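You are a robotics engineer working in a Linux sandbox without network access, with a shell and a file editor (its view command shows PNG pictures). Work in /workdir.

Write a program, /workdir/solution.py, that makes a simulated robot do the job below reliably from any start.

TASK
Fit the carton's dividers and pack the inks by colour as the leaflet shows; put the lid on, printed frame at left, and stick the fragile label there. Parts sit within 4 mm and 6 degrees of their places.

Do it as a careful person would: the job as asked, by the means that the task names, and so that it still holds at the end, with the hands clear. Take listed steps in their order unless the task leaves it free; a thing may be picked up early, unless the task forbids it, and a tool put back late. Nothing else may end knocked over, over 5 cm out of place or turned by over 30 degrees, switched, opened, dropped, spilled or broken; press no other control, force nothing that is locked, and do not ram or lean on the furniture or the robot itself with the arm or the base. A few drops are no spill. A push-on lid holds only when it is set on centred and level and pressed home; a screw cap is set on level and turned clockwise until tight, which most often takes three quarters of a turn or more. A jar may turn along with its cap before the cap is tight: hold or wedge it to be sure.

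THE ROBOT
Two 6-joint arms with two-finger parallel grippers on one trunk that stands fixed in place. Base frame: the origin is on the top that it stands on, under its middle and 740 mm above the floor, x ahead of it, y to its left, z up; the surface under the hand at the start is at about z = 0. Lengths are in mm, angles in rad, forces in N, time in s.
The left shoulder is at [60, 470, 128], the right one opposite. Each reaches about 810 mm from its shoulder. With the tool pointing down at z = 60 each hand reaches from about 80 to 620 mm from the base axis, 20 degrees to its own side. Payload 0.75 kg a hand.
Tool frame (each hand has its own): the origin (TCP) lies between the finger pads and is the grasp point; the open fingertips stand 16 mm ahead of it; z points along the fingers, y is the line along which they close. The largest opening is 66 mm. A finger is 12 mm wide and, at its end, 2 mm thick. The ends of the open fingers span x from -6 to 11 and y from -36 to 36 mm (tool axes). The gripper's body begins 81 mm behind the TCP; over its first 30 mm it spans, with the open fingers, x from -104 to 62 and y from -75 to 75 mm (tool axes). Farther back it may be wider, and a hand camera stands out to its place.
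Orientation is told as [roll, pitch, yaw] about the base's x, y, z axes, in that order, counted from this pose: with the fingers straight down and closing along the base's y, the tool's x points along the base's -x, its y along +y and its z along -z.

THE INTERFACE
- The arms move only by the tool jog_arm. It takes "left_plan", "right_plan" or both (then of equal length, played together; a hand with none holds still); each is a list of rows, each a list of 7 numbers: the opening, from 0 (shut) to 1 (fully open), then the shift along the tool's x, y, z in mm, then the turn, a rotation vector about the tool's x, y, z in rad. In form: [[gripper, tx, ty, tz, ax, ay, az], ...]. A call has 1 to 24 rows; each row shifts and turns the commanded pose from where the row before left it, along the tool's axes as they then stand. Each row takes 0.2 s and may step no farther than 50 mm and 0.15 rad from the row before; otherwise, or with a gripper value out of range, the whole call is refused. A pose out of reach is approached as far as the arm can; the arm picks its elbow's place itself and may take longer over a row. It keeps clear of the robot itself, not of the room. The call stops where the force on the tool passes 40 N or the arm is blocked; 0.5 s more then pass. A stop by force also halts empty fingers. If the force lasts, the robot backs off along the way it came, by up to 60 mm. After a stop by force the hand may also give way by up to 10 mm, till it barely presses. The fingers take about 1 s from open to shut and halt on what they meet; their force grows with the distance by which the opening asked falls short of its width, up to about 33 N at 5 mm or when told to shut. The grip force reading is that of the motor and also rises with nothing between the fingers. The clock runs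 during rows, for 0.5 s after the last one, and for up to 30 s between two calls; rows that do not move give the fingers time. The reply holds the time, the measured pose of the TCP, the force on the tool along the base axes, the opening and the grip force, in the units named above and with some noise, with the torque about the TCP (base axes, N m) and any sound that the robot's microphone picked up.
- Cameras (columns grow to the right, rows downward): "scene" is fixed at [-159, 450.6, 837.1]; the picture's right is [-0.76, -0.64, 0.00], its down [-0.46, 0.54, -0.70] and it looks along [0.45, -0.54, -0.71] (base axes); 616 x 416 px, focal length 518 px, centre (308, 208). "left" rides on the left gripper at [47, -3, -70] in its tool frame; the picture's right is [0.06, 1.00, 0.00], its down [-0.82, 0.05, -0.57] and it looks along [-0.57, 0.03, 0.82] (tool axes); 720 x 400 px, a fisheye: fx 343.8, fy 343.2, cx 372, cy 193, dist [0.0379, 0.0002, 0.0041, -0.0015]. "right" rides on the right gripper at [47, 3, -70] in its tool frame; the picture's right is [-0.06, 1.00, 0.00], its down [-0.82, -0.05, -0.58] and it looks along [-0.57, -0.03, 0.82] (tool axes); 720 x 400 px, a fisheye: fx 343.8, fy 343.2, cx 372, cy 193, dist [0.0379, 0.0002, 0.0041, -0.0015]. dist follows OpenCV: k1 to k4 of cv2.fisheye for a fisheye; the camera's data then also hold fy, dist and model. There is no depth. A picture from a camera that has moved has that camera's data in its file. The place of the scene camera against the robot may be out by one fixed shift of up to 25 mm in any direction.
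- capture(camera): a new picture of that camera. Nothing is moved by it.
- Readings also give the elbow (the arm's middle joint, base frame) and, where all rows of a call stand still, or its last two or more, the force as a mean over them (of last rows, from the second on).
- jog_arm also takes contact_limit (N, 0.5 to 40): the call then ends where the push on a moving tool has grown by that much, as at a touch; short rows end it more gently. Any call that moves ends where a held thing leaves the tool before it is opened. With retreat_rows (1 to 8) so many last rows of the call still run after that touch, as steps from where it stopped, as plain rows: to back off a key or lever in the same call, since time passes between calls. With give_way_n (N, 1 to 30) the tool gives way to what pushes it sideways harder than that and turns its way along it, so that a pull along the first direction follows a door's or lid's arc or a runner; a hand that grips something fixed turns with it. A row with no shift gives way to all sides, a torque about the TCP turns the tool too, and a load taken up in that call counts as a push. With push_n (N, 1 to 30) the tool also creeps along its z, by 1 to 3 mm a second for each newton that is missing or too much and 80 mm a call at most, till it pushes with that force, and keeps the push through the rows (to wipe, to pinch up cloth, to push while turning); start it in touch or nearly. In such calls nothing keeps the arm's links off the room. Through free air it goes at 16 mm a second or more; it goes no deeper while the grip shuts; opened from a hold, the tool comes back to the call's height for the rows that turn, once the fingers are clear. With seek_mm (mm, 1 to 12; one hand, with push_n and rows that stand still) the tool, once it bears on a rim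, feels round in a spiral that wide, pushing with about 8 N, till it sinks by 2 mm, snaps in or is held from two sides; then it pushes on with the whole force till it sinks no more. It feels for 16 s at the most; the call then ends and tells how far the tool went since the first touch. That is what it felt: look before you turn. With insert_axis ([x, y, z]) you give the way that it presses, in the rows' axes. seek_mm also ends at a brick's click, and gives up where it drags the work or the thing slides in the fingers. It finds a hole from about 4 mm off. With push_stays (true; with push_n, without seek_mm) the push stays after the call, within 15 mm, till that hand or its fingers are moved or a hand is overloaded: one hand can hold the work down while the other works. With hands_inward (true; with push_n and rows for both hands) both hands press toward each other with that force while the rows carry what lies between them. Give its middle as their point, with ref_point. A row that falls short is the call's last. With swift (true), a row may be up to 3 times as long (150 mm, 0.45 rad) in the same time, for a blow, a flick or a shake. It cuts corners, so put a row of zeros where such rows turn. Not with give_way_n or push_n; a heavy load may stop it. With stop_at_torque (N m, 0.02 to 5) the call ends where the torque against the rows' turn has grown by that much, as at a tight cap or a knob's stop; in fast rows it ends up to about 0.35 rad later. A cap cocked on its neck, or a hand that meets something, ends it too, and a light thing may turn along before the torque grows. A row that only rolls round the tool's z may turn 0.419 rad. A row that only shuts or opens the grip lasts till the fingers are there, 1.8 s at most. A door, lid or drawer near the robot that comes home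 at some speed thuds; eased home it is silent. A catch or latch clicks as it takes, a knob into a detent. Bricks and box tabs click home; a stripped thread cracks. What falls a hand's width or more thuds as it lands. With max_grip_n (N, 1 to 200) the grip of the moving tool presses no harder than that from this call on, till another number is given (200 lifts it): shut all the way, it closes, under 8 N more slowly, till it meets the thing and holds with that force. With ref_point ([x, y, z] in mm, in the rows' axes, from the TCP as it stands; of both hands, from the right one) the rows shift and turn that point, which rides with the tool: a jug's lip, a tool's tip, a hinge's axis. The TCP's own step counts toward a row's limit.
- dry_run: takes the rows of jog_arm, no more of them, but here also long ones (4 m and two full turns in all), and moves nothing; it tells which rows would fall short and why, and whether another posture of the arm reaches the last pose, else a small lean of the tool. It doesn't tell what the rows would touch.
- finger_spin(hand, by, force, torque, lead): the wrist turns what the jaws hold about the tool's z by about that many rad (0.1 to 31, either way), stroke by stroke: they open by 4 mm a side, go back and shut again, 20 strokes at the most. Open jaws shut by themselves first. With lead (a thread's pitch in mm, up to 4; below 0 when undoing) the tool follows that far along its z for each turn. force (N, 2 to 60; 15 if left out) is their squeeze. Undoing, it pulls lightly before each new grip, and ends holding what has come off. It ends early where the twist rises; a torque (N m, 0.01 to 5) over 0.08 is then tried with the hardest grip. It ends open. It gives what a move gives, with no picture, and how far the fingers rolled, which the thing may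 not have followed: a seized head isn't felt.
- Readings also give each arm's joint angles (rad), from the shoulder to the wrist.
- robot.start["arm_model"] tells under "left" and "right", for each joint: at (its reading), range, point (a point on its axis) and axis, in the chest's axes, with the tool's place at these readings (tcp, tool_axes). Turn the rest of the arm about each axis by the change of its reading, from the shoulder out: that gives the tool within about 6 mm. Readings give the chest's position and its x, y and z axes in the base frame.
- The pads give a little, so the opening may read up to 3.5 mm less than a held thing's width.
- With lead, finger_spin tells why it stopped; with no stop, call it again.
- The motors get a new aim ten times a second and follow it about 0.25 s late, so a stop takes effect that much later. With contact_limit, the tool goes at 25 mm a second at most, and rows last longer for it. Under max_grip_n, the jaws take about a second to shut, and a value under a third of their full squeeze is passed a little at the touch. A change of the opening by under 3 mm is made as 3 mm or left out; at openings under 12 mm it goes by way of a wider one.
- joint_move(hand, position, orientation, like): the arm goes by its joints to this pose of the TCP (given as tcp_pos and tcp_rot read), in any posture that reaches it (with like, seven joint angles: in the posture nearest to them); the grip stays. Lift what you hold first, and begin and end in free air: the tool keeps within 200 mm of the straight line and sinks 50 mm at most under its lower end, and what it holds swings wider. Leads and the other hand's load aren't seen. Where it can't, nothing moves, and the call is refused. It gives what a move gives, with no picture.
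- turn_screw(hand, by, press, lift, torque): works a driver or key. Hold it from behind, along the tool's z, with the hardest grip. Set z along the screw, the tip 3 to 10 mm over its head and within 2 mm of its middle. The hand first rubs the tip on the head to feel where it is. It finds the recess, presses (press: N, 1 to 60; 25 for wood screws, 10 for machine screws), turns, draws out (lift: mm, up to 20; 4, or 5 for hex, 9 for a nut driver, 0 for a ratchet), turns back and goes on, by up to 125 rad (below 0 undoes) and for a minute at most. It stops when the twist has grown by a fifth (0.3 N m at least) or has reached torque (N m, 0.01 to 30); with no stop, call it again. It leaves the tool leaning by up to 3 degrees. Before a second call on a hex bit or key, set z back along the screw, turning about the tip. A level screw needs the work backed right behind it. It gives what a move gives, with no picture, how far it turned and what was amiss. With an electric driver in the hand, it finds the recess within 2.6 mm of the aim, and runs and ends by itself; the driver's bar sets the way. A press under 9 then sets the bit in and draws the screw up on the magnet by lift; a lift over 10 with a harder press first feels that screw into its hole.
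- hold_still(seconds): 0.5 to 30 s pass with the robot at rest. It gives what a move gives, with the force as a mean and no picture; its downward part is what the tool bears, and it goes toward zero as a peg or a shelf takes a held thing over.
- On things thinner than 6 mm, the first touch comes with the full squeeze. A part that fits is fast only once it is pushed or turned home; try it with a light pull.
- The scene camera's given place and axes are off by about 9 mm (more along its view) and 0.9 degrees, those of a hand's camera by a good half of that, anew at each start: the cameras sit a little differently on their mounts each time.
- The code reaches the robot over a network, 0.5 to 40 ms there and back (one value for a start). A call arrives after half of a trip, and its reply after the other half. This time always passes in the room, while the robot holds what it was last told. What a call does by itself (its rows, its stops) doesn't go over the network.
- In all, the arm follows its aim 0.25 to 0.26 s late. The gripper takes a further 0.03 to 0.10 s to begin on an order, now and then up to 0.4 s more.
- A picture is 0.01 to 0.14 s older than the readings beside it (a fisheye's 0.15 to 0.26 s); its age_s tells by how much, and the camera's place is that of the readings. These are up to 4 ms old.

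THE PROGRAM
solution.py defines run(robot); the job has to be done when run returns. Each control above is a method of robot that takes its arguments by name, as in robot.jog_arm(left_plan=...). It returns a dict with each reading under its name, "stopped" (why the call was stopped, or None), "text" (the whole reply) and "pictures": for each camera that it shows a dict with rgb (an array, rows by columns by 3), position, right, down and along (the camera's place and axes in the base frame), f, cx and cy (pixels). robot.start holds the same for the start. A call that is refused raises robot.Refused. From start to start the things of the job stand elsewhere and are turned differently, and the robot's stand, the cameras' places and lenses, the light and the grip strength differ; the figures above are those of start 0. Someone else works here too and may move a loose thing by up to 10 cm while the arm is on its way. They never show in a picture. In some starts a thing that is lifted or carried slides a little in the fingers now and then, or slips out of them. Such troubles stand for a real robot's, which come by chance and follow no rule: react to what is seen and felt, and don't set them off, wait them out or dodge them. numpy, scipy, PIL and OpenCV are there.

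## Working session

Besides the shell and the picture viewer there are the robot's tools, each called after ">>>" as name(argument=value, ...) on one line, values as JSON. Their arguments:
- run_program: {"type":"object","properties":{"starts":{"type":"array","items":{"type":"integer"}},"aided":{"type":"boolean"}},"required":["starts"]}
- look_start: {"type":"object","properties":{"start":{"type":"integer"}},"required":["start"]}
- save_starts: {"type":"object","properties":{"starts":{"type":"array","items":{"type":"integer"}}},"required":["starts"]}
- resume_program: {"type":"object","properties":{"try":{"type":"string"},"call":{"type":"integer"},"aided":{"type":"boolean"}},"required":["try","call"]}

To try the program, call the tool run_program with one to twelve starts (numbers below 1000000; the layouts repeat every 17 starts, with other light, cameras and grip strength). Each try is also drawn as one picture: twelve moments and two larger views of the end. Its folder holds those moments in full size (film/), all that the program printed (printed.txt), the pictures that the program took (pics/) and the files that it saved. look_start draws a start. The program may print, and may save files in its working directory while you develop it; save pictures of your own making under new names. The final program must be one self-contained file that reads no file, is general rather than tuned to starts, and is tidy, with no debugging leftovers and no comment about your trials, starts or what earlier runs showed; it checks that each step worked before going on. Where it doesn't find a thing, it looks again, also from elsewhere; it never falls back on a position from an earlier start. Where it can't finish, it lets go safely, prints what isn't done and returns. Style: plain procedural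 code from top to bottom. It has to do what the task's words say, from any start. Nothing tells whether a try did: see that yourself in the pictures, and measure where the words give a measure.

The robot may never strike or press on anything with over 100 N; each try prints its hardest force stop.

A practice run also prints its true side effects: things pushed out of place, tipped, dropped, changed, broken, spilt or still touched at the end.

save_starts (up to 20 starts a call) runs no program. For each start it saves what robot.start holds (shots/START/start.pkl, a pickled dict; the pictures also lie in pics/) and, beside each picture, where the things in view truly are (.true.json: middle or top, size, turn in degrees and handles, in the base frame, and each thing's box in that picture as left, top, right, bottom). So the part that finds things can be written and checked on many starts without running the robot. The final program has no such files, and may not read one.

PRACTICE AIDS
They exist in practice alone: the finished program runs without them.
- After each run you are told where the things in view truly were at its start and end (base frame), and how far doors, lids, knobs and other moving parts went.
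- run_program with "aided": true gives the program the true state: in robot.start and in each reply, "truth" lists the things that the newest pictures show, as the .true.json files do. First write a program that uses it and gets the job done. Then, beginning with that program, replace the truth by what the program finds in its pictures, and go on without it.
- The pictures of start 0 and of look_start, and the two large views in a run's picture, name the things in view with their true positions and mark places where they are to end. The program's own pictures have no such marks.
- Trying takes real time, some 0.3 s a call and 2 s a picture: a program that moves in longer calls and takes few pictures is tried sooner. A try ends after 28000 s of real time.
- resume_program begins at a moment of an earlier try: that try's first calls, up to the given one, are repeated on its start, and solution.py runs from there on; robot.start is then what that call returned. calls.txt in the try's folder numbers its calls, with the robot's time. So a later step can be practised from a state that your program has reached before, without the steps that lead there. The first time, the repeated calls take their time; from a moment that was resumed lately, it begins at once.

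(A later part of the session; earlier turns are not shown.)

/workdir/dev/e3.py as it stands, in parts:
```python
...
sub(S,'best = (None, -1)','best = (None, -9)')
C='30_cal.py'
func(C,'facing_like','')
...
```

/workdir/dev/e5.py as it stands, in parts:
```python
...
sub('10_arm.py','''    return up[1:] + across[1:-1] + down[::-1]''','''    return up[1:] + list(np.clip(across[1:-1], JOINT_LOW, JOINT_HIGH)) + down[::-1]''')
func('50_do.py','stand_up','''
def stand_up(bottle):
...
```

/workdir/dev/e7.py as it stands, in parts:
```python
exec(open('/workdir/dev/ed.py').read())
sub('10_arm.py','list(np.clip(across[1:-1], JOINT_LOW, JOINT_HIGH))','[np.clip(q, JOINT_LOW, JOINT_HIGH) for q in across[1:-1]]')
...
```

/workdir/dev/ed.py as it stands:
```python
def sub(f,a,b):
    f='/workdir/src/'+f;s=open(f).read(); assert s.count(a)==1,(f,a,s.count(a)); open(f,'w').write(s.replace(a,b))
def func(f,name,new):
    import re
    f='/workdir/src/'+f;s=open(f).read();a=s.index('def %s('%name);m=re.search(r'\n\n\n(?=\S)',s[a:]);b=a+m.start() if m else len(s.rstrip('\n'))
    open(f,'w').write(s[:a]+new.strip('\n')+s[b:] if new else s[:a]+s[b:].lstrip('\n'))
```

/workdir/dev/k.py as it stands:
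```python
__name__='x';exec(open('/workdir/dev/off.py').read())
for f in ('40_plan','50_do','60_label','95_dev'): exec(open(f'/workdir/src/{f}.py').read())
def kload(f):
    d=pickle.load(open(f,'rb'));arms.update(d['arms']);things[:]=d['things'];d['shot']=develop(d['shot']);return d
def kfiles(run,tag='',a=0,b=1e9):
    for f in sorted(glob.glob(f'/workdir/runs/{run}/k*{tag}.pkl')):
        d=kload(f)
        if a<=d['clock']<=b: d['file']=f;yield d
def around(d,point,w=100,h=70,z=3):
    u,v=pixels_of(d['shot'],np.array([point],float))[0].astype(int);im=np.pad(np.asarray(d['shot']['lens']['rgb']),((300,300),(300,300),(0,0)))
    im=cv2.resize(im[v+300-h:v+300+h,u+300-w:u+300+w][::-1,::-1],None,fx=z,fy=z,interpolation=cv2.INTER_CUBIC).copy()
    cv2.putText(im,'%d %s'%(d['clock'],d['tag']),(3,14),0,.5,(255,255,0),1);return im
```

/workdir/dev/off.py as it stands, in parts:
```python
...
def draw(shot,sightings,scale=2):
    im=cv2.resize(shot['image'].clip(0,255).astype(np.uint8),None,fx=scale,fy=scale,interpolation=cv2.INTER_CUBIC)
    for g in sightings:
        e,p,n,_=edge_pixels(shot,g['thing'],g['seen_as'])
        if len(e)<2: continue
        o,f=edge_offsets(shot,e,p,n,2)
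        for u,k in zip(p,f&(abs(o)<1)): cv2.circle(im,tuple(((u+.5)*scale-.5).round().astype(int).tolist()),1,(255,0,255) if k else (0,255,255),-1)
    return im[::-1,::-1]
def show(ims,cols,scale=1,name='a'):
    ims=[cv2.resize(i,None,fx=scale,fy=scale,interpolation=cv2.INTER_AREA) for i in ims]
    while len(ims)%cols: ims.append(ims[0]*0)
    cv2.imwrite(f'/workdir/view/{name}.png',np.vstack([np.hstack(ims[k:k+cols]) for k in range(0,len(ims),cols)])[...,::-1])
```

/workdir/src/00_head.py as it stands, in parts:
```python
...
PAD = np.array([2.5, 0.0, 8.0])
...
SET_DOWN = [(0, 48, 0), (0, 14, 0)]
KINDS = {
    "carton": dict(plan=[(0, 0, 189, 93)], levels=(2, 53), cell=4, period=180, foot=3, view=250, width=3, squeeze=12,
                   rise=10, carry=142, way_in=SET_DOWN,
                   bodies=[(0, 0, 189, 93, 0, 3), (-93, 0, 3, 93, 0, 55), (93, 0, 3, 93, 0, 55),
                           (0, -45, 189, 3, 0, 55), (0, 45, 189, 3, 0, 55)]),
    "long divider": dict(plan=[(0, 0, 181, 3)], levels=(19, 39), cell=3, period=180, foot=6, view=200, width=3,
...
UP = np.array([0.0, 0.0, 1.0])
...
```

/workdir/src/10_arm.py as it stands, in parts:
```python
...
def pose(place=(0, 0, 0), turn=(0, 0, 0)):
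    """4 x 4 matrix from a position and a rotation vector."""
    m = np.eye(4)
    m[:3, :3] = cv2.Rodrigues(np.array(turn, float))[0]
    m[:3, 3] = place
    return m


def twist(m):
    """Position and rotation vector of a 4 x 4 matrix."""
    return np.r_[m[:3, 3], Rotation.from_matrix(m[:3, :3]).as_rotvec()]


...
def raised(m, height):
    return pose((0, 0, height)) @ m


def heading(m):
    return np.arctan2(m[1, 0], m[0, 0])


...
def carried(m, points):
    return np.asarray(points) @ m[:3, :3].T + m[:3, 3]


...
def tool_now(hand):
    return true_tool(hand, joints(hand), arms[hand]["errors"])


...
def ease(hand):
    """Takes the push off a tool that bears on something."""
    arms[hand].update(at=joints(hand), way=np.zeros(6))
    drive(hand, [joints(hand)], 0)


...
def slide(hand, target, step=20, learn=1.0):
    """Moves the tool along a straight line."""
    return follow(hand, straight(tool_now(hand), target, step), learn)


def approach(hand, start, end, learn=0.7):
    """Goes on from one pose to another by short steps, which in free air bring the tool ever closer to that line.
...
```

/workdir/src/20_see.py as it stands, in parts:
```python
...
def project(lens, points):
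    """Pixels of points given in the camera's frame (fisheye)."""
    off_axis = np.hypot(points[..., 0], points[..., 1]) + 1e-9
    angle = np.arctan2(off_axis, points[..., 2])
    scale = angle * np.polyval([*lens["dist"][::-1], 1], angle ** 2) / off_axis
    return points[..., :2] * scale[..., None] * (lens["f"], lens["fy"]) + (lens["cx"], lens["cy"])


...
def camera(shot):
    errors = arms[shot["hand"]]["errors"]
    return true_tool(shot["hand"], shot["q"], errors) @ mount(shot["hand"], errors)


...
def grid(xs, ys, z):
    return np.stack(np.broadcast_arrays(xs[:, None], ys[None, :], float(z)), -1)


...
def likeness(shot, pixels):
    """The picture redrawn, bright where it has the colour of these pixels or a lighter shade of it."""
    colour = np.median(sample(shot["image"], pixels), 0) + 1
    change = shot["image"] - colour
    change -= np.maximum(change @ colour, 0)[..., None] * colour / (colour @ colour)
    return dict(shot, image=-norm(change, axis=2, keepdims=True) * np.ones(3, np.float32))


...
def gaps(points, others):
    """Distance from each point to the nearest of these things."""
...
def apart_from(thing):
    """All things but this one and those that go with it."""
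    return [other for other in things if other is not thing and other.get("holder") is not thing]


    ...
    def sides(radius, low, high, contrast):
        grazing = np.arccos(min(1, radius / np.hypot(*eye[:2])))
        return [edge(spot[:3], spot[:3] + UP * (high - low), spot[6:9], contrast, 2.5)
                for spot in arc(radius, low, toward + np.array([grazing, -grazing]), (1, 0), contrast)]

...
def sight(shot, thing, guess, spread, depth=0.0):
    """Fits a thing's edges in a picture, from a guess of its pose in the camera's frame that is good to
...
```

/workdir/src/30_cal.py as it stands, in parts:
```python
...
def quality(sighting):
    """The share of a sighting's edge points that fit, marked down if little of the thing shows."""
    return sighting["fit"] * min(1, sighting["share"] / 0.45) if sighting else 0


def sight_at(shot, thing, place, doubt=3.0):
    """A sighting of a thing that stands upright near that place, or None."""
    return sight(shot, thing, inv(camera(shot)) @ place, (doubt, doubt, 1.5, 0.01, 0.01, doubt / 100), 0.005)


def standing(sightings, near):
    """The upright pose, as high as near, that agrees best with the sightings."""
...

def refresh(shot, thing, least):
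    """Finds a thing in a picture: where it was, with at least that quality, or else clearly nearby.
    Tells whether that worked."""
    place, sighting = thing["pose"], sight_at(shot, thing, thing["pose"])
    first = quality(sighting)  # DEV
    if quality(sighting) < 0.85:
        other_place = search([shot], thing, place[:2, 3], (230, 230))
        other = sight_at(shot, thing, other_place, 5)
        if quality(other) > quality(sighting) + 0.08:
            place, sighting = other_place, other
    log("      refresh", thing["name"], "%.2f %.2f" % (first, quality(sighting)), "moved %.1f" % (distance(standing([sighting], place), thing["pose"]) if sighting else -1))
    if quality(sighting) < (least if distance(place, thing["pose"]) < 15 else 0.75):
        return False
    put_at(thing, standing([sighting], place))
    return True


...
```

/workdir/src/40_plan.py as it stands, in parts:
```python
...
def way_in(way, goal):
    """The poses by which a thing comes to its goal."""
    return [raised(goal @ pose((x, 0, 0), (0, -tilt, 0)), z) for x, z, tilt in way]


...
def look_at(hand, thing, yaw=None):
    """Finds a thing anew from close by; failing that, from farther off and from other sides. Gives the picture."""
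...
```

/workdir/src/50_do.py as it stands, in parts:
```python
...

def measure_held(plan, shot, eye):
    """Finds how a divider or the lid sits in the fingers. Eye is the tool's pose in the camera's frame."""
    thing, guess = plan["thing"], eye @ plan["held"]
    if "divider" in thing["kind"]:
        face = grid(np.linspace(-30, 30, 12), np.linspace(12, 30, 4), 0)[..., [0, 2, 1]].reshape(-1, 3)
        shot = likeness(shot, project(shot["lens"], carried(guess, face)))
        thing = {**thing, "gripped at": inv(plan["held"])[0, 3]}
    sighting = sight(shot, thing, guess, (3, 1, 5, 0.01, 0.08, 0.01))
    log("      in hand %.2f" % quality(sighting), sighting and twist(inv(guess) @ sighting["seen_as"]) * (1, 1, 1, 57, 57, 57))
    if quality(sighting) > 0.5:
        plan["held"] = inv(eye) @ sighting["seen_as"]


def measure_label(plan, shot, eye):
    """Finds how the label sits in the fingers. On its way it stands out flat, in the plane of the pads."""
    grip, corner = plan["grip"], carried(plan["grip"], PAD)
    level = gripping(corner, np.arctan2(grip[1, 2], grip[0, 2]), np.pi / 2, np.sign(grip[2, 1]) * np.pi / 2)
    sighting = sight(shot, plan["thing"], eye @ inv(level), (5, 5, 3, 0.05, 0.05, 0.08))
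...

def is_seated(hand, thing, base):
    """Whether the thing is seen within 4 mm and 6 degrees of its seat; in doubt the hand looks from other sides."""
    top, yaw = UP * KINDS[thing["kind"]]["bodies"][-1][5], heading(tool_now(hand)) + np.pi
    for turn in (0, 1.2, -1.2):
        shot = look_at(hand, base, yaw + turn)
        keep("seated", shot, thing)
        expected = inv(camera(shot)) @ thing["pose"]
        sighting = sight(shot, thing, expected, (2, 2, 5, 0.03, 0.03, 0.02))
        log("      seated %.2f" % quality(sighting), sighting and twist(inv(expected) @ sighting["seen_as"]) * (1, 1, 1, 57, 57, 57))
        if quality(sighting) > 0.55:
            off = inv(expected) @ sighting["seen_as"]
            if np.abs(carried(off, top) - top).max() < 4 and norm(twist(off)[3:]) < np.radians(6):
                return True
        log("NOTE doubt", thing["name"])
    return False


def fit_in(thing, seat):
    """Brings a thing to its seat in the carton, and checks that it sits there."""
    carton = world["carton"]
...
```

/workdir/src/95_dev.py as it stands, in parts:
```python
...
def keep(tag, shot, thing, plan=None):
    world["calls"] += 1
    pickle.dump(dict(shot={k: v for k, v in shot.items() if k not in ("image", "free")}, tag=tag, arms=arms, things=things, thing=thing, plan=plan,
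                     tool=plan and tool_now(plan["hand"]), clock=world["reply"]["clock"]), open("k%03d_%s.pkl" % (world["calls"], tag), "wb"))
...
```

```bash
cd /workdir && cat dev/y14.py; python3 dev/y14.py 024 031 2>&1 | cut -c1-220 | head -70
```

```text
import glob,re,numpy as np
num=lambda s:[float(x) for x in re.findall(r'-?\d+\.?\d*',s)]
import sys
for d in sorted(sum((glob.glob(f'/workdir/runs/{r}_start*') for r in sys.argv[1:]),[])):
    L=open(d+'/log.txt').read().split('\n');S='\n'.join(L)
    T={l[8:].split(' [')[0]:num(l[8:]) for l in L if l[6:8]=='T '}
    if 'laid' in S and 'fragile label' in T and 'carton lid' in T:
        a,b=T['carton lid'],T['fragile label'];y=np.radians(a[3]);r=np.array([[np.cos(y),np.sin(y)],[-np.sin(y),np.cos(y)]])@(np.array(b[:2])-a[:2])
        laid=num([l for l in L if 'laid' in l][-1][6:]);az=num([l for l in L if 'azimuth' in l][-1])[-1];se=num([l for l in L if 'seated' in l][-1][6:])
        print(d[-11:],'az %.2f laid %.1f %.1f final-laid %.1f %.1f yaw %.0f seen-laid %.1f %.1f yaw %.1f'%(az,laid[0],laid[1],r[0]+66.2-laid[0],r[1]-laid[1],b[3]-a[3],se[1]-laid[0],se[2]-laid[1],se[6]),'carton',T['shallow carton'][3])
print()
for d in sorted(sum((glob.glob(f'/workdir/runs/{r}_start*') for r in sys.argv[1:]),[])):
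    S=open(d+'/log.txt').read();S=S[S.index('take long'):];S=S[:S.index('take short')] if 'take short' in S else S
    o=[num(l[6:].split('yaw')[0]) for l in S.split('\n') if 'over true' in l];e=[num(l[6:])[1:] for l in S.split('\n') if ' e0 ' in l];h=[num(l[6:]) for l in S.split('\n') if 'lower end' in l]
    print(d[-11:],' | '.join('%s %s -> %s'%(a[:2],b[:2],c) for a,b,c in list(zip(o,e,h))[:3]))
024_start17 az 2.59 laid -0.5 -0.7 final-laid 0.7 0.4 yaw 2 seen-laid 0.5 2.1 yaw 1.6 carton -92.0
024_start24 az 0.30 laid 1.1 -1.3 final-laid 0.1 0.4 yaw -2 seen-laid -0.3 0.3 yaw -1.0 carton -90.0
024_start26 az 0.55 laid 0.6 0.4 final-laid -0.4 -0.2 yaw -2 seen-laid -0.1 -0.1 yaw -1.7 carton -89.0
024_start27 az 0.30 laid 1.3 -1.0 final-laid -2.1 1.2 yaw 0 seen-laid -1.2 1.0 yaw 0.2 carton -89.0
024_start28 az 2.59 laid -0.1 0.3 final-laid 0.2 0.4 yaw 1 seen-laid 0.0 0.6 yaw 0.9 carton -92.0
024_start29 az 0.30 laid -0.3 0.5 final-laid -1.5 -0.5 yaw 0 seen-laid 0.0 0.0 yaw -0.1 carton -90.0
024_start31 az 2.59 laid -1.0 -2.2 final-laid -0.8 0.0 yaw 2 seen-laid -0.2 1.6 yaw 1.8 carton -91.0
024_start32 az 2.59 laid -0.7 -1.6 final-laid -0.1 1.4 yaw 2 seen-laid -0.7 0.7 yaw 1.9 carton -91.0
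031_start30 az 2.59 laid 0.2 1.9 final-laid 0.4 2.4 yaw 2 seen-laid -0.5 0.9 yaw 1.5 carton -95.0
031_start33 az 2.59 laid 0.2 0.0 final-laid -1.1 0.7 yaw 2 seen-laid -0.7 1.2 yaw 1.5 carton -92.0
031_start36 az 2.59 laid -0.4 0.2 final-laid -0.4 0.8 yaw 2 seen-laid -1.2 0.6 yaw 1.4 carton -90.0
031_start37 az 2.59 laid -0.8 -1.7 final-laid 0.0 0.7 yaw 2 seen-laid -0.2 1.0 yaw 2.2 carton -90.0
031_start38 az 0.30 laid -0.1 -1.1 final-laid -1.7 -1.1 yaw -2 seen-laid -0.4 -0.5 yaw -1.4 carton -91.0
031_start39 az 0.30 laid 0.8 -0.4 final-laid 0.4 -0.5 yaw -2 seen-laid -0.1 -0.4 yaw -1.0 carton -90.0
031_start40 az 2.59 laid -0.7 -0.8 final-laid -0.1 -0.2 yaw 2 seen-laid -0.4 0.5 yaw 1.4 carton -90.0
031_start42 az 0.30 laid 0.4 -0.6 final-laid 2.7 5.9 yaw -1 seen-laid -0.4 0.2 yaw -0.0 carton -96.0
031_start47 az 2.59 laid -0.1 0.3 final-laid 1.3 1.7 yaw 2 seen-laid -0.8 1.6 yaw 2.1 carton -90.0

024_start17 [-0.7, -0.8] [0.2, 0.5] -> [2.4, 1.6, 0.6]
024_start19 [-0.2, 0.3] [0.7, -0.0] -> [1.1, 3.2, 1.7]
024_start22 [-0.8, -0.0] [-2.6, -0.7] -> [3.9, -0.1, 19.7] | [0.4, -0.8] [-0.2, -0.2] -> [2.3, 2.5, 39.1] | [0.7, 0.2] [1.0, -0.0] -> [2.1, -2.8, 1.5]
024_start24 [0.8, 0.9] [0.9, 0.9] -> [0.2, 1.4, 1.6]
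024_start26 [-0.3, 0.1] [1.2, 0.3] -> [2.4, 3.3, 1.3]
024_start27 [-0.1, 0.3] [-2.0, -0.6] -> [-0.0, 1.1, 0.7]
024_start28 [0.3, 0.3] [0.3, 0.9] -> [1.4, -0.3, 1.1]
024_start29 [0.0, 0.0] [0.8, -0.1] -> [2.1, 3.4, 0.9]
024_start30 [0.2, -0.3] [-1.1, -0.3] -> [3.6, 3.5, 1.2]
024_start31 [0.3, 0.7] [0.3, 0.4] -> [0.9, 0.6, 1.7]
024_start32 [0.4, -1.1] [-1.0, -0.1] -> [2.2, 1.9, 1.0]
024_start33 [0.1, 0.8] [-0.9, 0.8] -> [1.7, 1.3, 0.7]
031_start22 [-0.4, -0.3] [-1.5, -0.4] -> [3.8, -0.9, 1.1]
031_start30 [-0.1, 0.2] [-1.6, -0.9] -> [2.6, 2.8, 1.5]
031_start33 [-0.1, -0.5] [1.1, 0.5] -> [1.1, 1.6, 1.0]
031_start35 [-0.3, 0.5] [-0.1, -0.2] -> [0.6, 1.9, 0.6]
031_start36 [-1.0, -0.1] [0.2, 0.2] -> [0.5, 0.8, 0.9]
031_start37 [0.2, 0.3] [-0.0, -0.1] -> [1.6, 2.2, 1.7]
031_start38 [0.6, -0.5] [1.4, 0.9] -> [3.0, 0.8, 1.0]
031_start39 [-0.3, 0.1] [-2.3, -0.3] -> [4.4, 2.1, 28.6] | [0.5, 0.0] [0.1, -0.1] -> [2.3, 1.4, 28.9] | [0.0, 0.8] [0.8, 0.9] -> [2.2, -2.8, 2.2]
031_start40 [0.1, -3.6] [-0.9, -0.8] -> [2.0, 1.7, 1.4]
031_start42 [-0.2, 0.5] [-0.7, -0.0] -> [2.1, 2.1, 0.5]
031_start47 [-0.5, 0.3] [0.1, -0.2] -> [2.2, 1.2, 1.8]
031_start50 [-0.3, -0.4] [0.4, 0.2] -> [1.1, 1.6, 31.5] | [0.4, 5.1] [-0.0, -0.6] -> [2.4, 3.2, 32.0] | [-0.1, 4.3] [-1.2, 0.8] -> [3.7, 1.8, 31.0]
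```

```bash
cd /workdir && cat dev/mock.py; cat dev/xb.py; cat dev/off.py
```

```text
"""Kinematic mock: runs the real program logic with perfect vision, reports near misses of hands / held things."""
import sys
ARG=sys.argv[1:]
__name__='x';exec(open('/workdir/dev/u6.py').read());exec(open('/workdir/src/90_run.py').read())
LOG=[]
def log(*a):
    if str(a[0]).strip()[:4] in('NOTE','STUC','RETA','MOVE','BLOC','STOP'): LOG.append(' '.join(str(x) for x in a)[:70])
keep=probe=dump=checkpoint=truth_dump=dev_start=lambda *a:None
class Mock:
    class Refused(Exception): pass
    def __init__(s):
        s.q={h:np.array([0,-.05,1.45,0,1.77,0]) for h in SIDE};s.aim={h:forward(h,s.q[h]) for h in SIDE};s.op={h:66. for h in SIDE};s.t=0;s.near={}
        s.start=s.reply()
    def reply(s):
        r=dict(stopped=None,text='',clock=s.t)
        for h,side in SIDE.items():
            T=forward(h,s.q[h])@pointing((0,0,0),0)
            r.update({h+'_tcp_pos':T[:3,3],h+'_tcp_rot':Rotation.from_matrix(T[:3,:3]).as_euler('xyz'),h+'_opening':s.op[h],h+'_joint angles':np.insert(s.q[h]*[side,1,1,side,1,side],2,0)})
        return r
    def note(s,k,v):
        if v<s.near.get(k,(99,))[0]: s.near[k]=(v,s.t,[f.name for f in __import__('traceback').extract_stack() if f.name in('look_at','watch','close_on','bring','lower','park','let_go','stick_label','take')][-1:])
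    def check(s,h):
        T=forward(h,s.q[h]);p=arms[h]['holds'];c,r=hand_balls(T,s.op[h])
        for o in things:
            if o['kind'] not in KINDS or (p and o is p['thing']) or o is world.get('busy'): continue
            s.note(h[0]+' hand/'+o.get('name',o['kind'])[:12],np.min(gaps(c,[o])-r))
            if p and o['kind'] in('bottle','feeder','trunk','lid') and 'holder' not in o or p and o['kind']=='feeder' and p['thing']['kind']!='label':
                s.note(p['thing']['kind']+'/'+o['kind'],room_for(p['thing'],T@p['held'],[o]) if p['thing']['kind']!='bottle' else gaps(carried(T@p['held'],arc(19,0,np.arange(8)*.785,(1,0),CARD)[:,:3]),[o]).min()-.01)
        s.note('hands',hand_gap(T,forward(OTHER[h],s.q[OTHER[h]]),30))
        s.note('leaflet',np.min(600+.4*c[:,2]-c[:,0]-r+np.maximum(c[:,2]-r-260,0)*9))
    def jog_arm(s,left_plan=None,right_plan=None,**o):
        h,rows=('left',left_plan) if left_plan else('right',right_plan)
        assert 1<=len(rows)<=24
        for row in rows:
            assert norm(row[1:4])<=50 and norm(row[4:])<=.15 and 0<=row[0]<=1,row
            s.aim[h]=s.aim[h]@pose(row[1:4],row[4:]);q=inverse(h,s.aim[h],s.q[h]);s.t+=.2
            if np.any(q<JOINT_LOW-.2)|np.any(q>JOINT_HIGH+.13) or distance(forward(h,q),s.aim[h])>3: LOG.append('LIMIT %s %s'%(h,q.round(1)));s.aim[h]=forward(h,s.q[h]);break
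            s.q[h]=q-lead(h,q,arms[h]['way']);p=arms[h]['holds']
            s.op[h]=row[0]*66 if row[0] else KINDS[p['thing']['kind']]['width'] if p else KINDS[world['busy']['kind']]['width'] if o else s.op[h] if s.op[h]<24 else 0
            s.check(h)
        s.t+=.5
        return s.reply()
    def joint_move(s,hand,position,orientation,like):
        side=SIDE[hand];s.q[hand]=np.array(like)[[0,1,3,4,5,6]]*[side,1,1,side,1,side];s.aim[hand]=forward(hand,s.q[hand]+lead(hand,s.q[hand],np.sign(s.q[hand]-arms[hand]['at'])));return s.reply()
def capture(hand): return dict(hand=hand,q=joints(hand))
develop=lambda s:s
refresh=lambda *a:True
def is_still_there(hand,thing):
    world['busy']=thing
    if thing['kind']=='label': watch(OTHER[hand],thing['pose'][:3,3],220)
    return True
measure_held=measure_label=lambda *a:None
def is_seated(hand,thing,base): look_at(hand,base);return True
def trial(s,stir=None):
    layout(s);LOG.clear()
    for t in things:
        if t['kind']=='carton': t['seen by']='left'
    L=[t for t in things if 'divider' in t['kind']];things[:]=[t for t in things if 'divider' not in t['kind']]+sorted(L,key=lambda t:-t['pose'][0,3])
    if stir: stir()
    global survey
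    survey=lambda:world.update(dbg=0) or world['carton'].update(print=0) or world['lid'].update(print=0)
    m=Mock();run(m)
    print(s,'%.0fs'%m.t,LOG[:6],' '.join('[%s %.0f@%.0f %s]'%(k,v[0],v[1],''.join(v[2])) for k,v in m.near.items() if v[0]<(0 if 'hand/' in k else 6) and not any(x in k for x in('hand/short','hand/long','hand/shallow','hand/fragile','hand/rack'))))
if ARG and ARG[0]!='lib':
    for s in ARG: trial(int(s))

def begin(robot, f):
    dev_start(robot)
    d = pickle.load(open(f, "rb"))
    arms.update(d["arms"]); things[:] = d["things"]
    world.update(robot=robot, reply=robot.start)
    for t in things:
        if t["kind"] in ("carton", "lid", "label", "rack", "feeder"): world[t["kind"]] = t
    return d
def rel(plan, goal):
    return twist(inv(goal) @ tool_now(plan["hand"]) @ plan["held"]) * (1, 1, 1, 57, 57, 57)
def fixaim():
    for h in SIDE:
        if np.shape(arms[h]["aim"]) == (6,): arms[h].update(at=joints(h), aim=forward(h, arms[h]["aim"]))
import pickle,sys,time,glob
exec(''.join(open(f).read() for f in sorted(glob.glob('/workdir/src/[0-3]*.py'))))
np.set_printoptions(precision=2,suppress=True,linewidth=220)
def load(s):
    D=pickle.load(open(glob.glob(f'/workdir/runs/*_start{s}/data.pkl')[-1] if isinstance(s,str) else f'/workdir/runs/009_start{s}/data.pkl','rb'))
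    for h in SIDE: arms[h]=dict(errors=np.zeros(18),gain=np.ones(3,np.float32))
    for x in D['shots']: x['lens']=x.pop('pic')
    return D['shots'],D['truth']
def draw(shot,sightings,scale=2):
    im=cv2.resize(shot['image'].clip(0,255).astype(np.uint8),None,fx=scale,fy=scale,interpolation=cv2.INTER_CUBIC)
    for g in sightings:
        e,p,n,_=edge_pixels(shot,g['thing'],g['seen_as'])
        if len(e)<2: continue
        o,f=edge_offsets(shot,e,p,n,2)
        for u,k in zip(p,f&(abs(o)<1)): cv2.circle(im,tuple(((u+.5)*scale-.5).round().astype(int).tolist()),1,(255,0,255) if k else (0,255,255),-1)
    return im[::-1,::-1]
def show(ims,cols,scale=1,name='a'):
    ims=[cv2.resize(i,None,fx=scale,fy=scale,interpolation=cv2.INTER_AREA) for i in ims]
    while len(ims)%cols: ims.append(ims[0]*0)
    cv2.imwrite(f'/workdir/view/{name}.png',np.vstack([np.hstack(ims[k:k+cols]) for k in range(0,len(ims),cols)])[...,::-1])
```

```bash
cd /workdir && sed -n 61,125p runs/031_start50/log.txt | cut -c1-150; echo; grep -n -A22 "take long" runs/031_start39/log.txt | cut -c1-130
```

```text
  263 STOP left stopped in row 5 (left hand): the held thing left the tool; the commanded pose is now the measured one
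  263 SLIPPED long divider (array([241.4,  39.9, 106.7]), array([322.6, 236.1,   6. ]))
  263 T shallow carton [237.0, 40.0, 31.0] -90.0 0
  263 T long divider [239.0, 45.0, 56.0] -91.0 17
  263 T short divider [284.0, 235.0, 29.0] -90.0 0
  263 T short divider [246.0, 235.0, 29.0] -90.0 0
  263 T short divider [208.0, 235.0, 29.0] -90.0 0
  263 T red ink bottle [300.0, -342.0, 39.0] -23.0 0
  263 T yellow ink bottle [120.0, -109.0, 39.0] 90.0 0
  263 T green ink bottle [171.0, -198.0, 39.0] -52.0 0
  263 T blue ink bottle [305.0, -245.0, 39.0] -125.0 0
  263 T green ink bottle [403.0, -309.0, 39.0] 173.0 0
  263 T blue ink bottle [463.0, -176.0, 39.0] -64.0 0
  263 T red ink bottle [105.0, 13.0, 39.0] -122.0 0
  263 T yellow ink bottle [218.0, -348.0, 39.0] 15.0 0
  263 T carton lid [470.0, 283.0, 38.0] 11.0 0
  263 T fragile label [400.0, -40.0, 75.0] -90.0 0
  263 T label feeder [446.0, -40.0, 38.0] -90.0 0
  266       refresh long divider 0.80 0.80 moved 3.9
  273       refresh carton 0.98 0.98 moved 1.1
  275       refresh long divider 0.81 0.95 moved 43.5
  275 MOVED long divider [241.1  43.6] [284.5  42.1]
  277       refresh long divider 0.98 0.98 moved 1.7
  280       hover long divider ('0.87 0.65', array([-0. ,  0.3, -0.1]))
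  286 take long divider right mark 16 lean 0.3 2.0 [2.8 1.4 2.5]
  293       refresh carton 0.06 0.18 moved 145.1
  300       refresh carton 0.14 0.14 moved 13.8
  302       refresh carton 0.13 0.13 moved 15.4
  306       refresh carton 0.12 0.12 moved 6.1
  313       refresh carton 0.16 0.16 moved 11.3
  315       refresh carton 0.16 0.16 moved 14.5
  315 STUCK lost sight of the carton
  331       e0 [-0.9  1.5  0.4]
  334    lower end [-1.2  1.2] height 3.2
  345 T shallow carton [236.0, 40.0, 31.0] -90.0 0
  345 T long divider [217.0, 56.0, 36.0] -90.0 90
  345 T short divider [284.0, 235.0, 29.0] -90.0 0
  345 T short divider [246.0, 235.0, 29.0] -90.0 0
  345 T short divider [208.0, 235.0, 29.0] -90.0 0
  345 T red ink bottle [300.0, -342.0, 39.0] -23.0 0
  345 T yellow ink bottle [120.0, -109.0, 39.0] 90.0 0
  345 T green ink bottle [171.0, -198.0, 39.0] -52.0 0
  345 T blue ink bottle [305.0, -245.0, 39.0] -125.0 0
  345 T green ink bottle [403.0, -309.0, 39.0] 173.0 0
  345 T blue ink bottle [463.0, -176.0, 39.0] -64.0 0
  345 T red ink bottle [105.0, 13.0, 39.0] -122.0 0
  345 T yellow ink bottle [218.0, -348.0, 39.0] 15.0 0
  345 T carton lid [470.0, 283.0, 38.0] 11.0 0
  345 T fragile label [400.0, -40.0, 75.0] -90.0 0

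13:  157 take long divider left mark 17 lean 0.3 2.3 [-0.4 -0.1 -0.5]
14-  165       refresh carton 1.00 1.00 moved 0.2
15-  165     before true-est [-0.5 -0.4  1.1] yaw 1 tilt 12 | carton [-0.9 -1.7  0.5]
16-  165       in hand 0.90 [ 1.2 -0.1  2.3  0.1 -0.3  0.1]
17-  165     over true-est [-0.3  0.1 -1.3] yaw 0 tilt 12 | carton [-0.9 -1.7  0.5]
18-  169       e0 [-2.3 -0.3 -0.2]
19-  176    lower end [4.4 2.1] height 28.6
20-  177 BLOCKED long divider
21-  177     blocked true-est [-3.4 -3.8 -0.4] yaw 0 tilt 2 | carton [3.1 2.3 0.5]
22-  180       refresh carton 0.99 0.99 moved 7.7
23-  180     before true-est [ 0.4 -0.2 -0.4] yaw 0 tilt 12 | carton [-1.2 -0.8  0.5]
24-  180       in hand 0.88 [ 0.4 -0.   0.6  0.1 -0.1 -0.2]
25-  180     over true-est [ 0.5  0.  -1. ] yaw 0 tilt 12 | carton [-1.2 -0.8  0.5]
26-  184       e0 [ 0.1 -0.1  0.1]
27-  191    lower end [2.3 1.4] height 28.9
28-  192 BLOCKED long divider
29-  192     blocked true-est [-2.1 -3.4 -0.7] yaw 1 tilt 1 | carton [1.8 2.2 0.5]
30-  196       refresh carton 1.00 1.00 moved 5.4
31-  196     before true-est [-0.2  0.9 -1.8] yaw 1 tilt 11 | carton [-0.9 -1.5  0.5]
32-  196       in hand 0.92 [-0.1 -0.2 -0.2  0.1  0.1  0.2]
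33-  196     over true-est [ 0.   0.8 -1.6] yaw 0 tilt 11 | carton [-0.9 -1.5  0.5]
34-  199       e0 [0.8 0.9 0.1]
35-  210    lower end [ 2.2 -2.8] height 2.2
```

```bash
cd /workdir && cat > dev/z1.py <<'E'
exec(open('/workdir/dev/k.py').read())
def log(*a): pass
ims=[]
for run,a,b in (('031_start50',160,265),('031_start39',150,215)):
  for d in kfiles(run,'watch',a,b):
    plan,shot=d['plan'],d['shot'];thing=plan['thing']
    if thing['kind']!='long divider': continue
    eye=inv(camera(shot))@d['tool'];guess=eye@plan['held']
    face = grid(np.linspace(-30, 30, 12), np.linspace(12, 30, 4), 0)[..., [0, 2, 1]].reshape(-1, 3)
    s2=likeness(shot, project(shot["lens"], carried(guess, face)));t={**thing,"gripped at": inv(plan["held"])[0, 3]}
    out=[];best=None
    for turn in (0,.12,-.12,.24,-.24,.36,-.36):
        g=eye@pose(PAD,(0,turn,0))@pose(-PAD)@plan['held']
        s=sight(s2,t,g,(3,1,5,.01,.08,.01));out.append('%.2f'%quality(s));best=max(best,s,key=quality)
    print(run,int(d['clock']),out,(d['tool']@inv(eye)@best['seen_as']-d['tool']@plan['held'])[:3,3],twist(inv(guess)@best['seen_as'])[3:]*57)
    best['shot']=shot;ims.append(draw(shot,[best],1))
show(ims[:6],2,1)
E
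python3 dev/z1.py
```

```text
031_start50 166 ['0.73', '0.71', '0.75', '0.76', '0.19', '0.49', '0.25'] [ 0.7   2.19 -0.18] [-0.07 -0.57 -0.07]
031_start50 181 ['0.37', '0.73', '0.28', '0.72', '0.21', '0.74', '0.21'] [-0.21 13.95 -7.37] [ 0.61 19.46  0.59]
031_start50 197 ['0.25', '0.72', '0.21', '0.74', '0.26', '0.77', '0.26'] [-0.19 14.53 -6.31] [ 0.72 20.47  0.73]
031_start50 213 ['0.27', '0.78', '0.24', '0.78', '0.19', '0.78', '0.20'] [-0.95 13.33 -6.18] [ 0.71 19.83  0.27]
031_start50 229 ['0.21', '0.74', '0.23', '0.77', '0.23', '0.74', '0.23'] [-0.09 16.73  2.34] [ 0.45 19.53  0.1 ]
031_start50 246 ['0.27', '0.81', '0.26', '0.81', '0.21', '0.81', '0.21'] [-0.82 15.97  2.78] [ 0.53 19.18  0.23]
031_start39 165 ['0.92', '0.87', '0.90', '0.87', '0.88', '0.55', '0.88'] [-0.07 -0.88  2.59] [ 0.14 -0.35  0.03]
031_start39 180 ['0.87', '0.87', '0.87', '0.87', '0.87', '0.38', '0.38'] [ 0.09 -0.43  0.71] [ 0.12 -0.06 -0.18]
031_start39 195 ['0.92', '0.91', '0.90', '0.90', '0.90', '0.37', '0.89'] [-0.12 -0.07 -0.12] [0.08 0.06 0.14]
```

```bash
cd /workdir && cat > dev/z2.py <<'E'
exec(open('/workdir/dev/ed.py').read())
# A
func('50_do.py','measure_held','''
def measure_held(plan, shot, eye):
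    """Finds how a divider or the lid sits in the fingers, where a knock may have turned it. Eye is the tool's pose
    in the camera's frame."""
    thing, best = plan["thing"], None
    if "divider" in thing["kind"]:
        face = grid(np.linspace(-30, 30, 12), np.linspace(12, 30, 4), 0)[..., [0, 2, 1]].reshape(-1, 3)
        shot = likeness(shot, project(shot["lens"], carried(eye @ plan["held"], face)))
        thing = {**thing, "gripped at": inv(plan["held"])[0, 3]}
    for turn in (0, 0.18, -0.18, 0.36, -0.36):
        if quality(best) < 0.65:
            guess = eye @ pose(PAD, (0, turn, 0)) @ pose(-PAD) @ plan["held"]
            best = max(best, sight(shot, thing, guess, (3, 1, 5, 0.01, 0.08, 0.01)), key=quality)
    log("      in hand %.2f" % quality(best), best and twist(inv(eye @ plan["held"]) @ best["seen_as"]) * (1, 1, 1, 57, 57, 57))
    if quality(best) > 0.5:
        plan["held"] = inv(eye) @ best["seen_as"]
''')
func('50_do.py','lower','''
def line_up(hand, start, end):
    """Comes down from one pose to another, and over again if the tool ends beside it. Tells whether the way is free."""
    for again in range(3):
        if again:
            slide(hand, start)
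        free = approach(hand, start, end)
        log("      e0", (tool_now(hand) - end)[:3, 3])
        if not free or norm((tool_now(hand) - end)[:2, 3]) < 1.8:
            break
    return free


def lower(plan, way, goal):
    """Lowers the held thing into its goal, till it is pressed down there or rests on something else.
    Gives the height at which it stays."""
    hand = plan["hand"]
    tools = [place @ inv(plan["held"]) for place in way_in(way, goal) + [raised(goal, -7)]]
    free = approach(hand, *tools[:2]) if way is SET_DOWN else line_up(hand, *tools[:2])
    for start, end in zip(tools[1:], tools[2:]):
        free = free and approach(hand, start, end, 0)
        if len(tools) > 4: log("         step", (tool_now(hand) - end)[:3, 3])  # DEV
    height = (tool_now(hand) @ plan["held"] - goal)[2, 3]
    log("   lower", "end", (tool_now(hand) @ plan["held"] - goal)[:2, 3], "height %.1f" % height)
    ease(hand)
    return height
''')
# B
func('50_do.py','is_seated','''
def is_seated(hand, thing, base):
    """Whether the thing is seen within 4 mm and 6 degrees of its seat; in doubt the hand looks from other sides.
    It can't lie below its seat, nor can a divider shift along its length."""
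    top, yaw = UP * KINDS[thing["kind"]]["bodies"][-1][5], heading(tool_now(hand)) + np.pi
    for turn in (0, 1.2, -1.2):
        shot = look_at(hand, base, yaw + turn)
        keep("seated", shot, thing)
        expected = inv(camera(shot)) @ thing["pose"]
        sighting = sight(shot, thing, expected, (0.1 if "divider" in thing["kind"] else 2, 2, 5, 0.03, 0.03, 0.02))
        log("      seated %.2f" % quality(sighting), sighting and twist(inv(expected) @ sighting["seen_as"]) * (1, 1, 1, 57, 57, 57))
        if quality(sighting) > 0.55:
            off = inv(expected) @ sighting["seen_as"]
            x, y, z = carried(off, top) - top
            if max(abs(x), abs(y), z) < 4 and norm(twist(off)[3:]) < np.radians(6):
                return True
        log("NOTE doubt", thing["name"])
    return False
''')
# C
sub('30_cal.py','''def refresh(shot''','''def is_vacant(thing, place):
    """Whether a thing that seems to stand at a place is not just a part of some other thing there."""
    kind = KINDS[thing["kind"]]
    x, y, length, _ = kind["plan"][0]
    ridge = grid(x + np.linspace(-0.5, 0.5, 9) * length, np.array([y]), kind["levels"][-1] + 5)
    return np.median(gaps(carried(place, ridge), apart_from(thing))) > 4


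def refresh(shot''')
sub('30_cal.py','if quality(other) > quality(sighting) + 0.08:','if quality(other) > quality(sighting) + 0.08 and is_vacant(thing, standing([other], other_place)):')
E
python3 dev/z2.py && cat > dev/z3.py <<'E'
exec(open('/workdir/dev/k.py').read())
def log(*a): print(*a)
for run,a,b in (('031_start22',356,360),('031_start50',274,276)):
  for d in kfiles(run,'look',a,b):
    t=[x for x in things if x['kind']==d['thing']['kind'] and np.allclose(x['pose'],d['thing']['pose'])][0]
    print(run,d['clock'],refresh(d['shot'],t,.62))
for run in sorted(glob.glob('/workdir/runs/031_*')):
  out=[]
  for d in kfiles(run.split('/')[-1],'seated'):
    thing,shot=d['thing'],d['shot']
    if 'divider' not in thing['kind'] and thing.get('colour')!='yellow': continue
    expected = inv(camera(shot)) @ thing["pose"];top=UP * KINDS[thing["kind"]]["bodies"][-1][5]
    s = sight(shot, thing, expected, (0.1 if "divider" in thing["kind"] else 2, 2, 5, 0.03, 0.03, 0.02))
    if s is None: out.append('none');continue
    off = inv(expected) @ s["seen_as"];v=carried(off, top) - top
    out.append('%s %.2f %.0f %.0f %.0f a%.0f'%(thing['name'][0],quality(s),*v,57*norm(twist(off)[3:])))
  print(run[-7:],' | '.join(out))
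E
python3 dev/z3.py
```

```text
      refresh short divider 0.75 0.83 moved 114.8
031_start22 358.3 True
      refresh long divider 0.81 0.81 moved 0.6
031_start50 275.1 True
start22 l 0.85 -0 0 -1 a1 | s 0.76 -1 1 -3 a1 | s 0.77 -0 -1 1 a0 | s 0.75 0 -0 -5 a0 | s 0.75 0 1 2 a0 | s 0.75 0 1 1 a1
start30 l 0.76 0 0 -1 a0 | s 0.71 -1 -1 -3 a1 | s 0.85 0 1 -1 a1 | s 0.62 0 0 3 a1 | none | y 1.00 -1 -0 -1 a0 | y 0.83 1 -0 1 a0
start33 l 0.71 0 1 -1 a0 | s 0.69 -1 -2 -2 a1 | s 0.62 -1 -1 1 a2 | s 0.72 0 -1 1 a0 | y 0.74 0 1 -1 a0 | y 1.00 3 0 3 a1
start35 l 0.72 0 0 -0 a0 | s 0.78 -1 -3 -3 a1 | s 0.74 1 -1 1 a1 | s 0.79 -1 1 -3 a1 | y 0.89 0 0 1 a0
start36 l 0.86 0 1 0 a0 | s 0.78 -1 1 -1 a1 | s 0.80 -0 -2 0 a0 | s 0.85 -1 -0 2 a1 | none | y 1.00 1 1 0 a1 | y 0.93 1 -1 1 a0
start37 l 0.71 0 1 -0 a0 | s 0.82 -1 -1 -0 a2 | s 0.58 -0 1 1 a0 | s 0.58 -0 -0 1 a0 | s 0.80 0 -1 10 a1 | s 0.73 -1 -1 -2 a1 | y 1.00 1 2 0 a1 | y 1.00 0 2 1 a1
start38 l 0.71 0 0 -1 a0 | s 0.81 -0 -1 -0 a1 | s 0.69 -1 -1 -4 a1 | s 0.69 -0 -0 -3 a1 | y 1.00 -1 -1 0 a1 | y 0.93 1 1 3 a1
start39 l 0.86 -0 0 -1 a1 | s 0.81 -0 1 -4 a1 | s 0.77 0 -0 2 a0 | s 0.79 -1 -0 -2 a1 | y 1.00 -0 -1 0 a0 | y 1.00 0 1 0 a0
start40 l 0.69 0 0 -0 a0 | s 0.80 -1 -1 -1 a1 | s 0.58 0 0 2 a0 | s 0.74 0 -0 0 a1 | y 0.91 1 1 1 a1 | y 1.00 1 0 2 a0
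start42 l 0.86 0 -0 -1 a0 | s 0.82 -1 -1 1 a1 | s 0.81 -1 -1 -2 a1 | s 0.77 -0 -1 1 a0 | none | y 0.97 0 4 1 a2 | y 1.00 1 2 -1 a1 | y 0.97 -1 -1 1 a1
start47 l 0.83 -0 1 0 a0 | s 0.81 -0 -1 -4 a1 | s 0.82 0 -2 0 a1 | s 0.79 0 -1 2 a0 | y 1.00 -0 -1 2 a1 | y 1.00 -0 1 -0 a0
start50 
```

```bash
cd /workdir && cat > dev/z3.py <<'E'
exec(open('/workdir/dev/k.py').read())
def log(*a): print(*a)
ims=[]
for run,a,b in (('031_start22',356,365),):
  for d in kfiles(run,'look',a,b):
    t=[x for x in things if x['kind']==d['thing']['kind'] and np.allclose(x['pose'],d['thing']['pose'])][0]
    C=[x for x in things if x['kind']=='carton'][0]
    print('before',twist(inv(C['pose'])@t['pose']))
    print(run,d['clock'],refresh(d['shot'],t,.62))
    print('after',twist(inv(C['pose'])@t['pose']))
    kind=KINDS[t['kind']];x, y, length, _ = kind["plan"][0]
    print(gaps(carried(t['pose'],grid(x + np.linspace(-0.5, 0.5, 9) * length, np.array([y]), kind["levels"][-1] + 5)),apart_from(t)).T)
    ims.append(draw(d['shot'],[sight_at(d['shot'],t,t['pose'])],1))
show(ims,2)
E
python3 dev/z3.py
```

```text
before [-45.    -0.     3.    -0.    -0.    -1.57]
      refresh short divider 0.75 0.83 moved 114.8
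031_start22 358.3 True
after [-3.94 51.03  3.    0.    0.    0.  ]
[[4.49 4.5  4.51 4.52 4.53 4.54 4.55 4.56 4.57]]
before [-3.94 51.03  3.    0.    0.    0.  ]
      refresh short divider 0.96 0.96 moved 6.8
031_start22 362.8 True
after [-1.16 44.82  3.    0.    0.    0.  ]
[[0. 0. 0. 0. 0. 0. 0. 0. 0.]]
```

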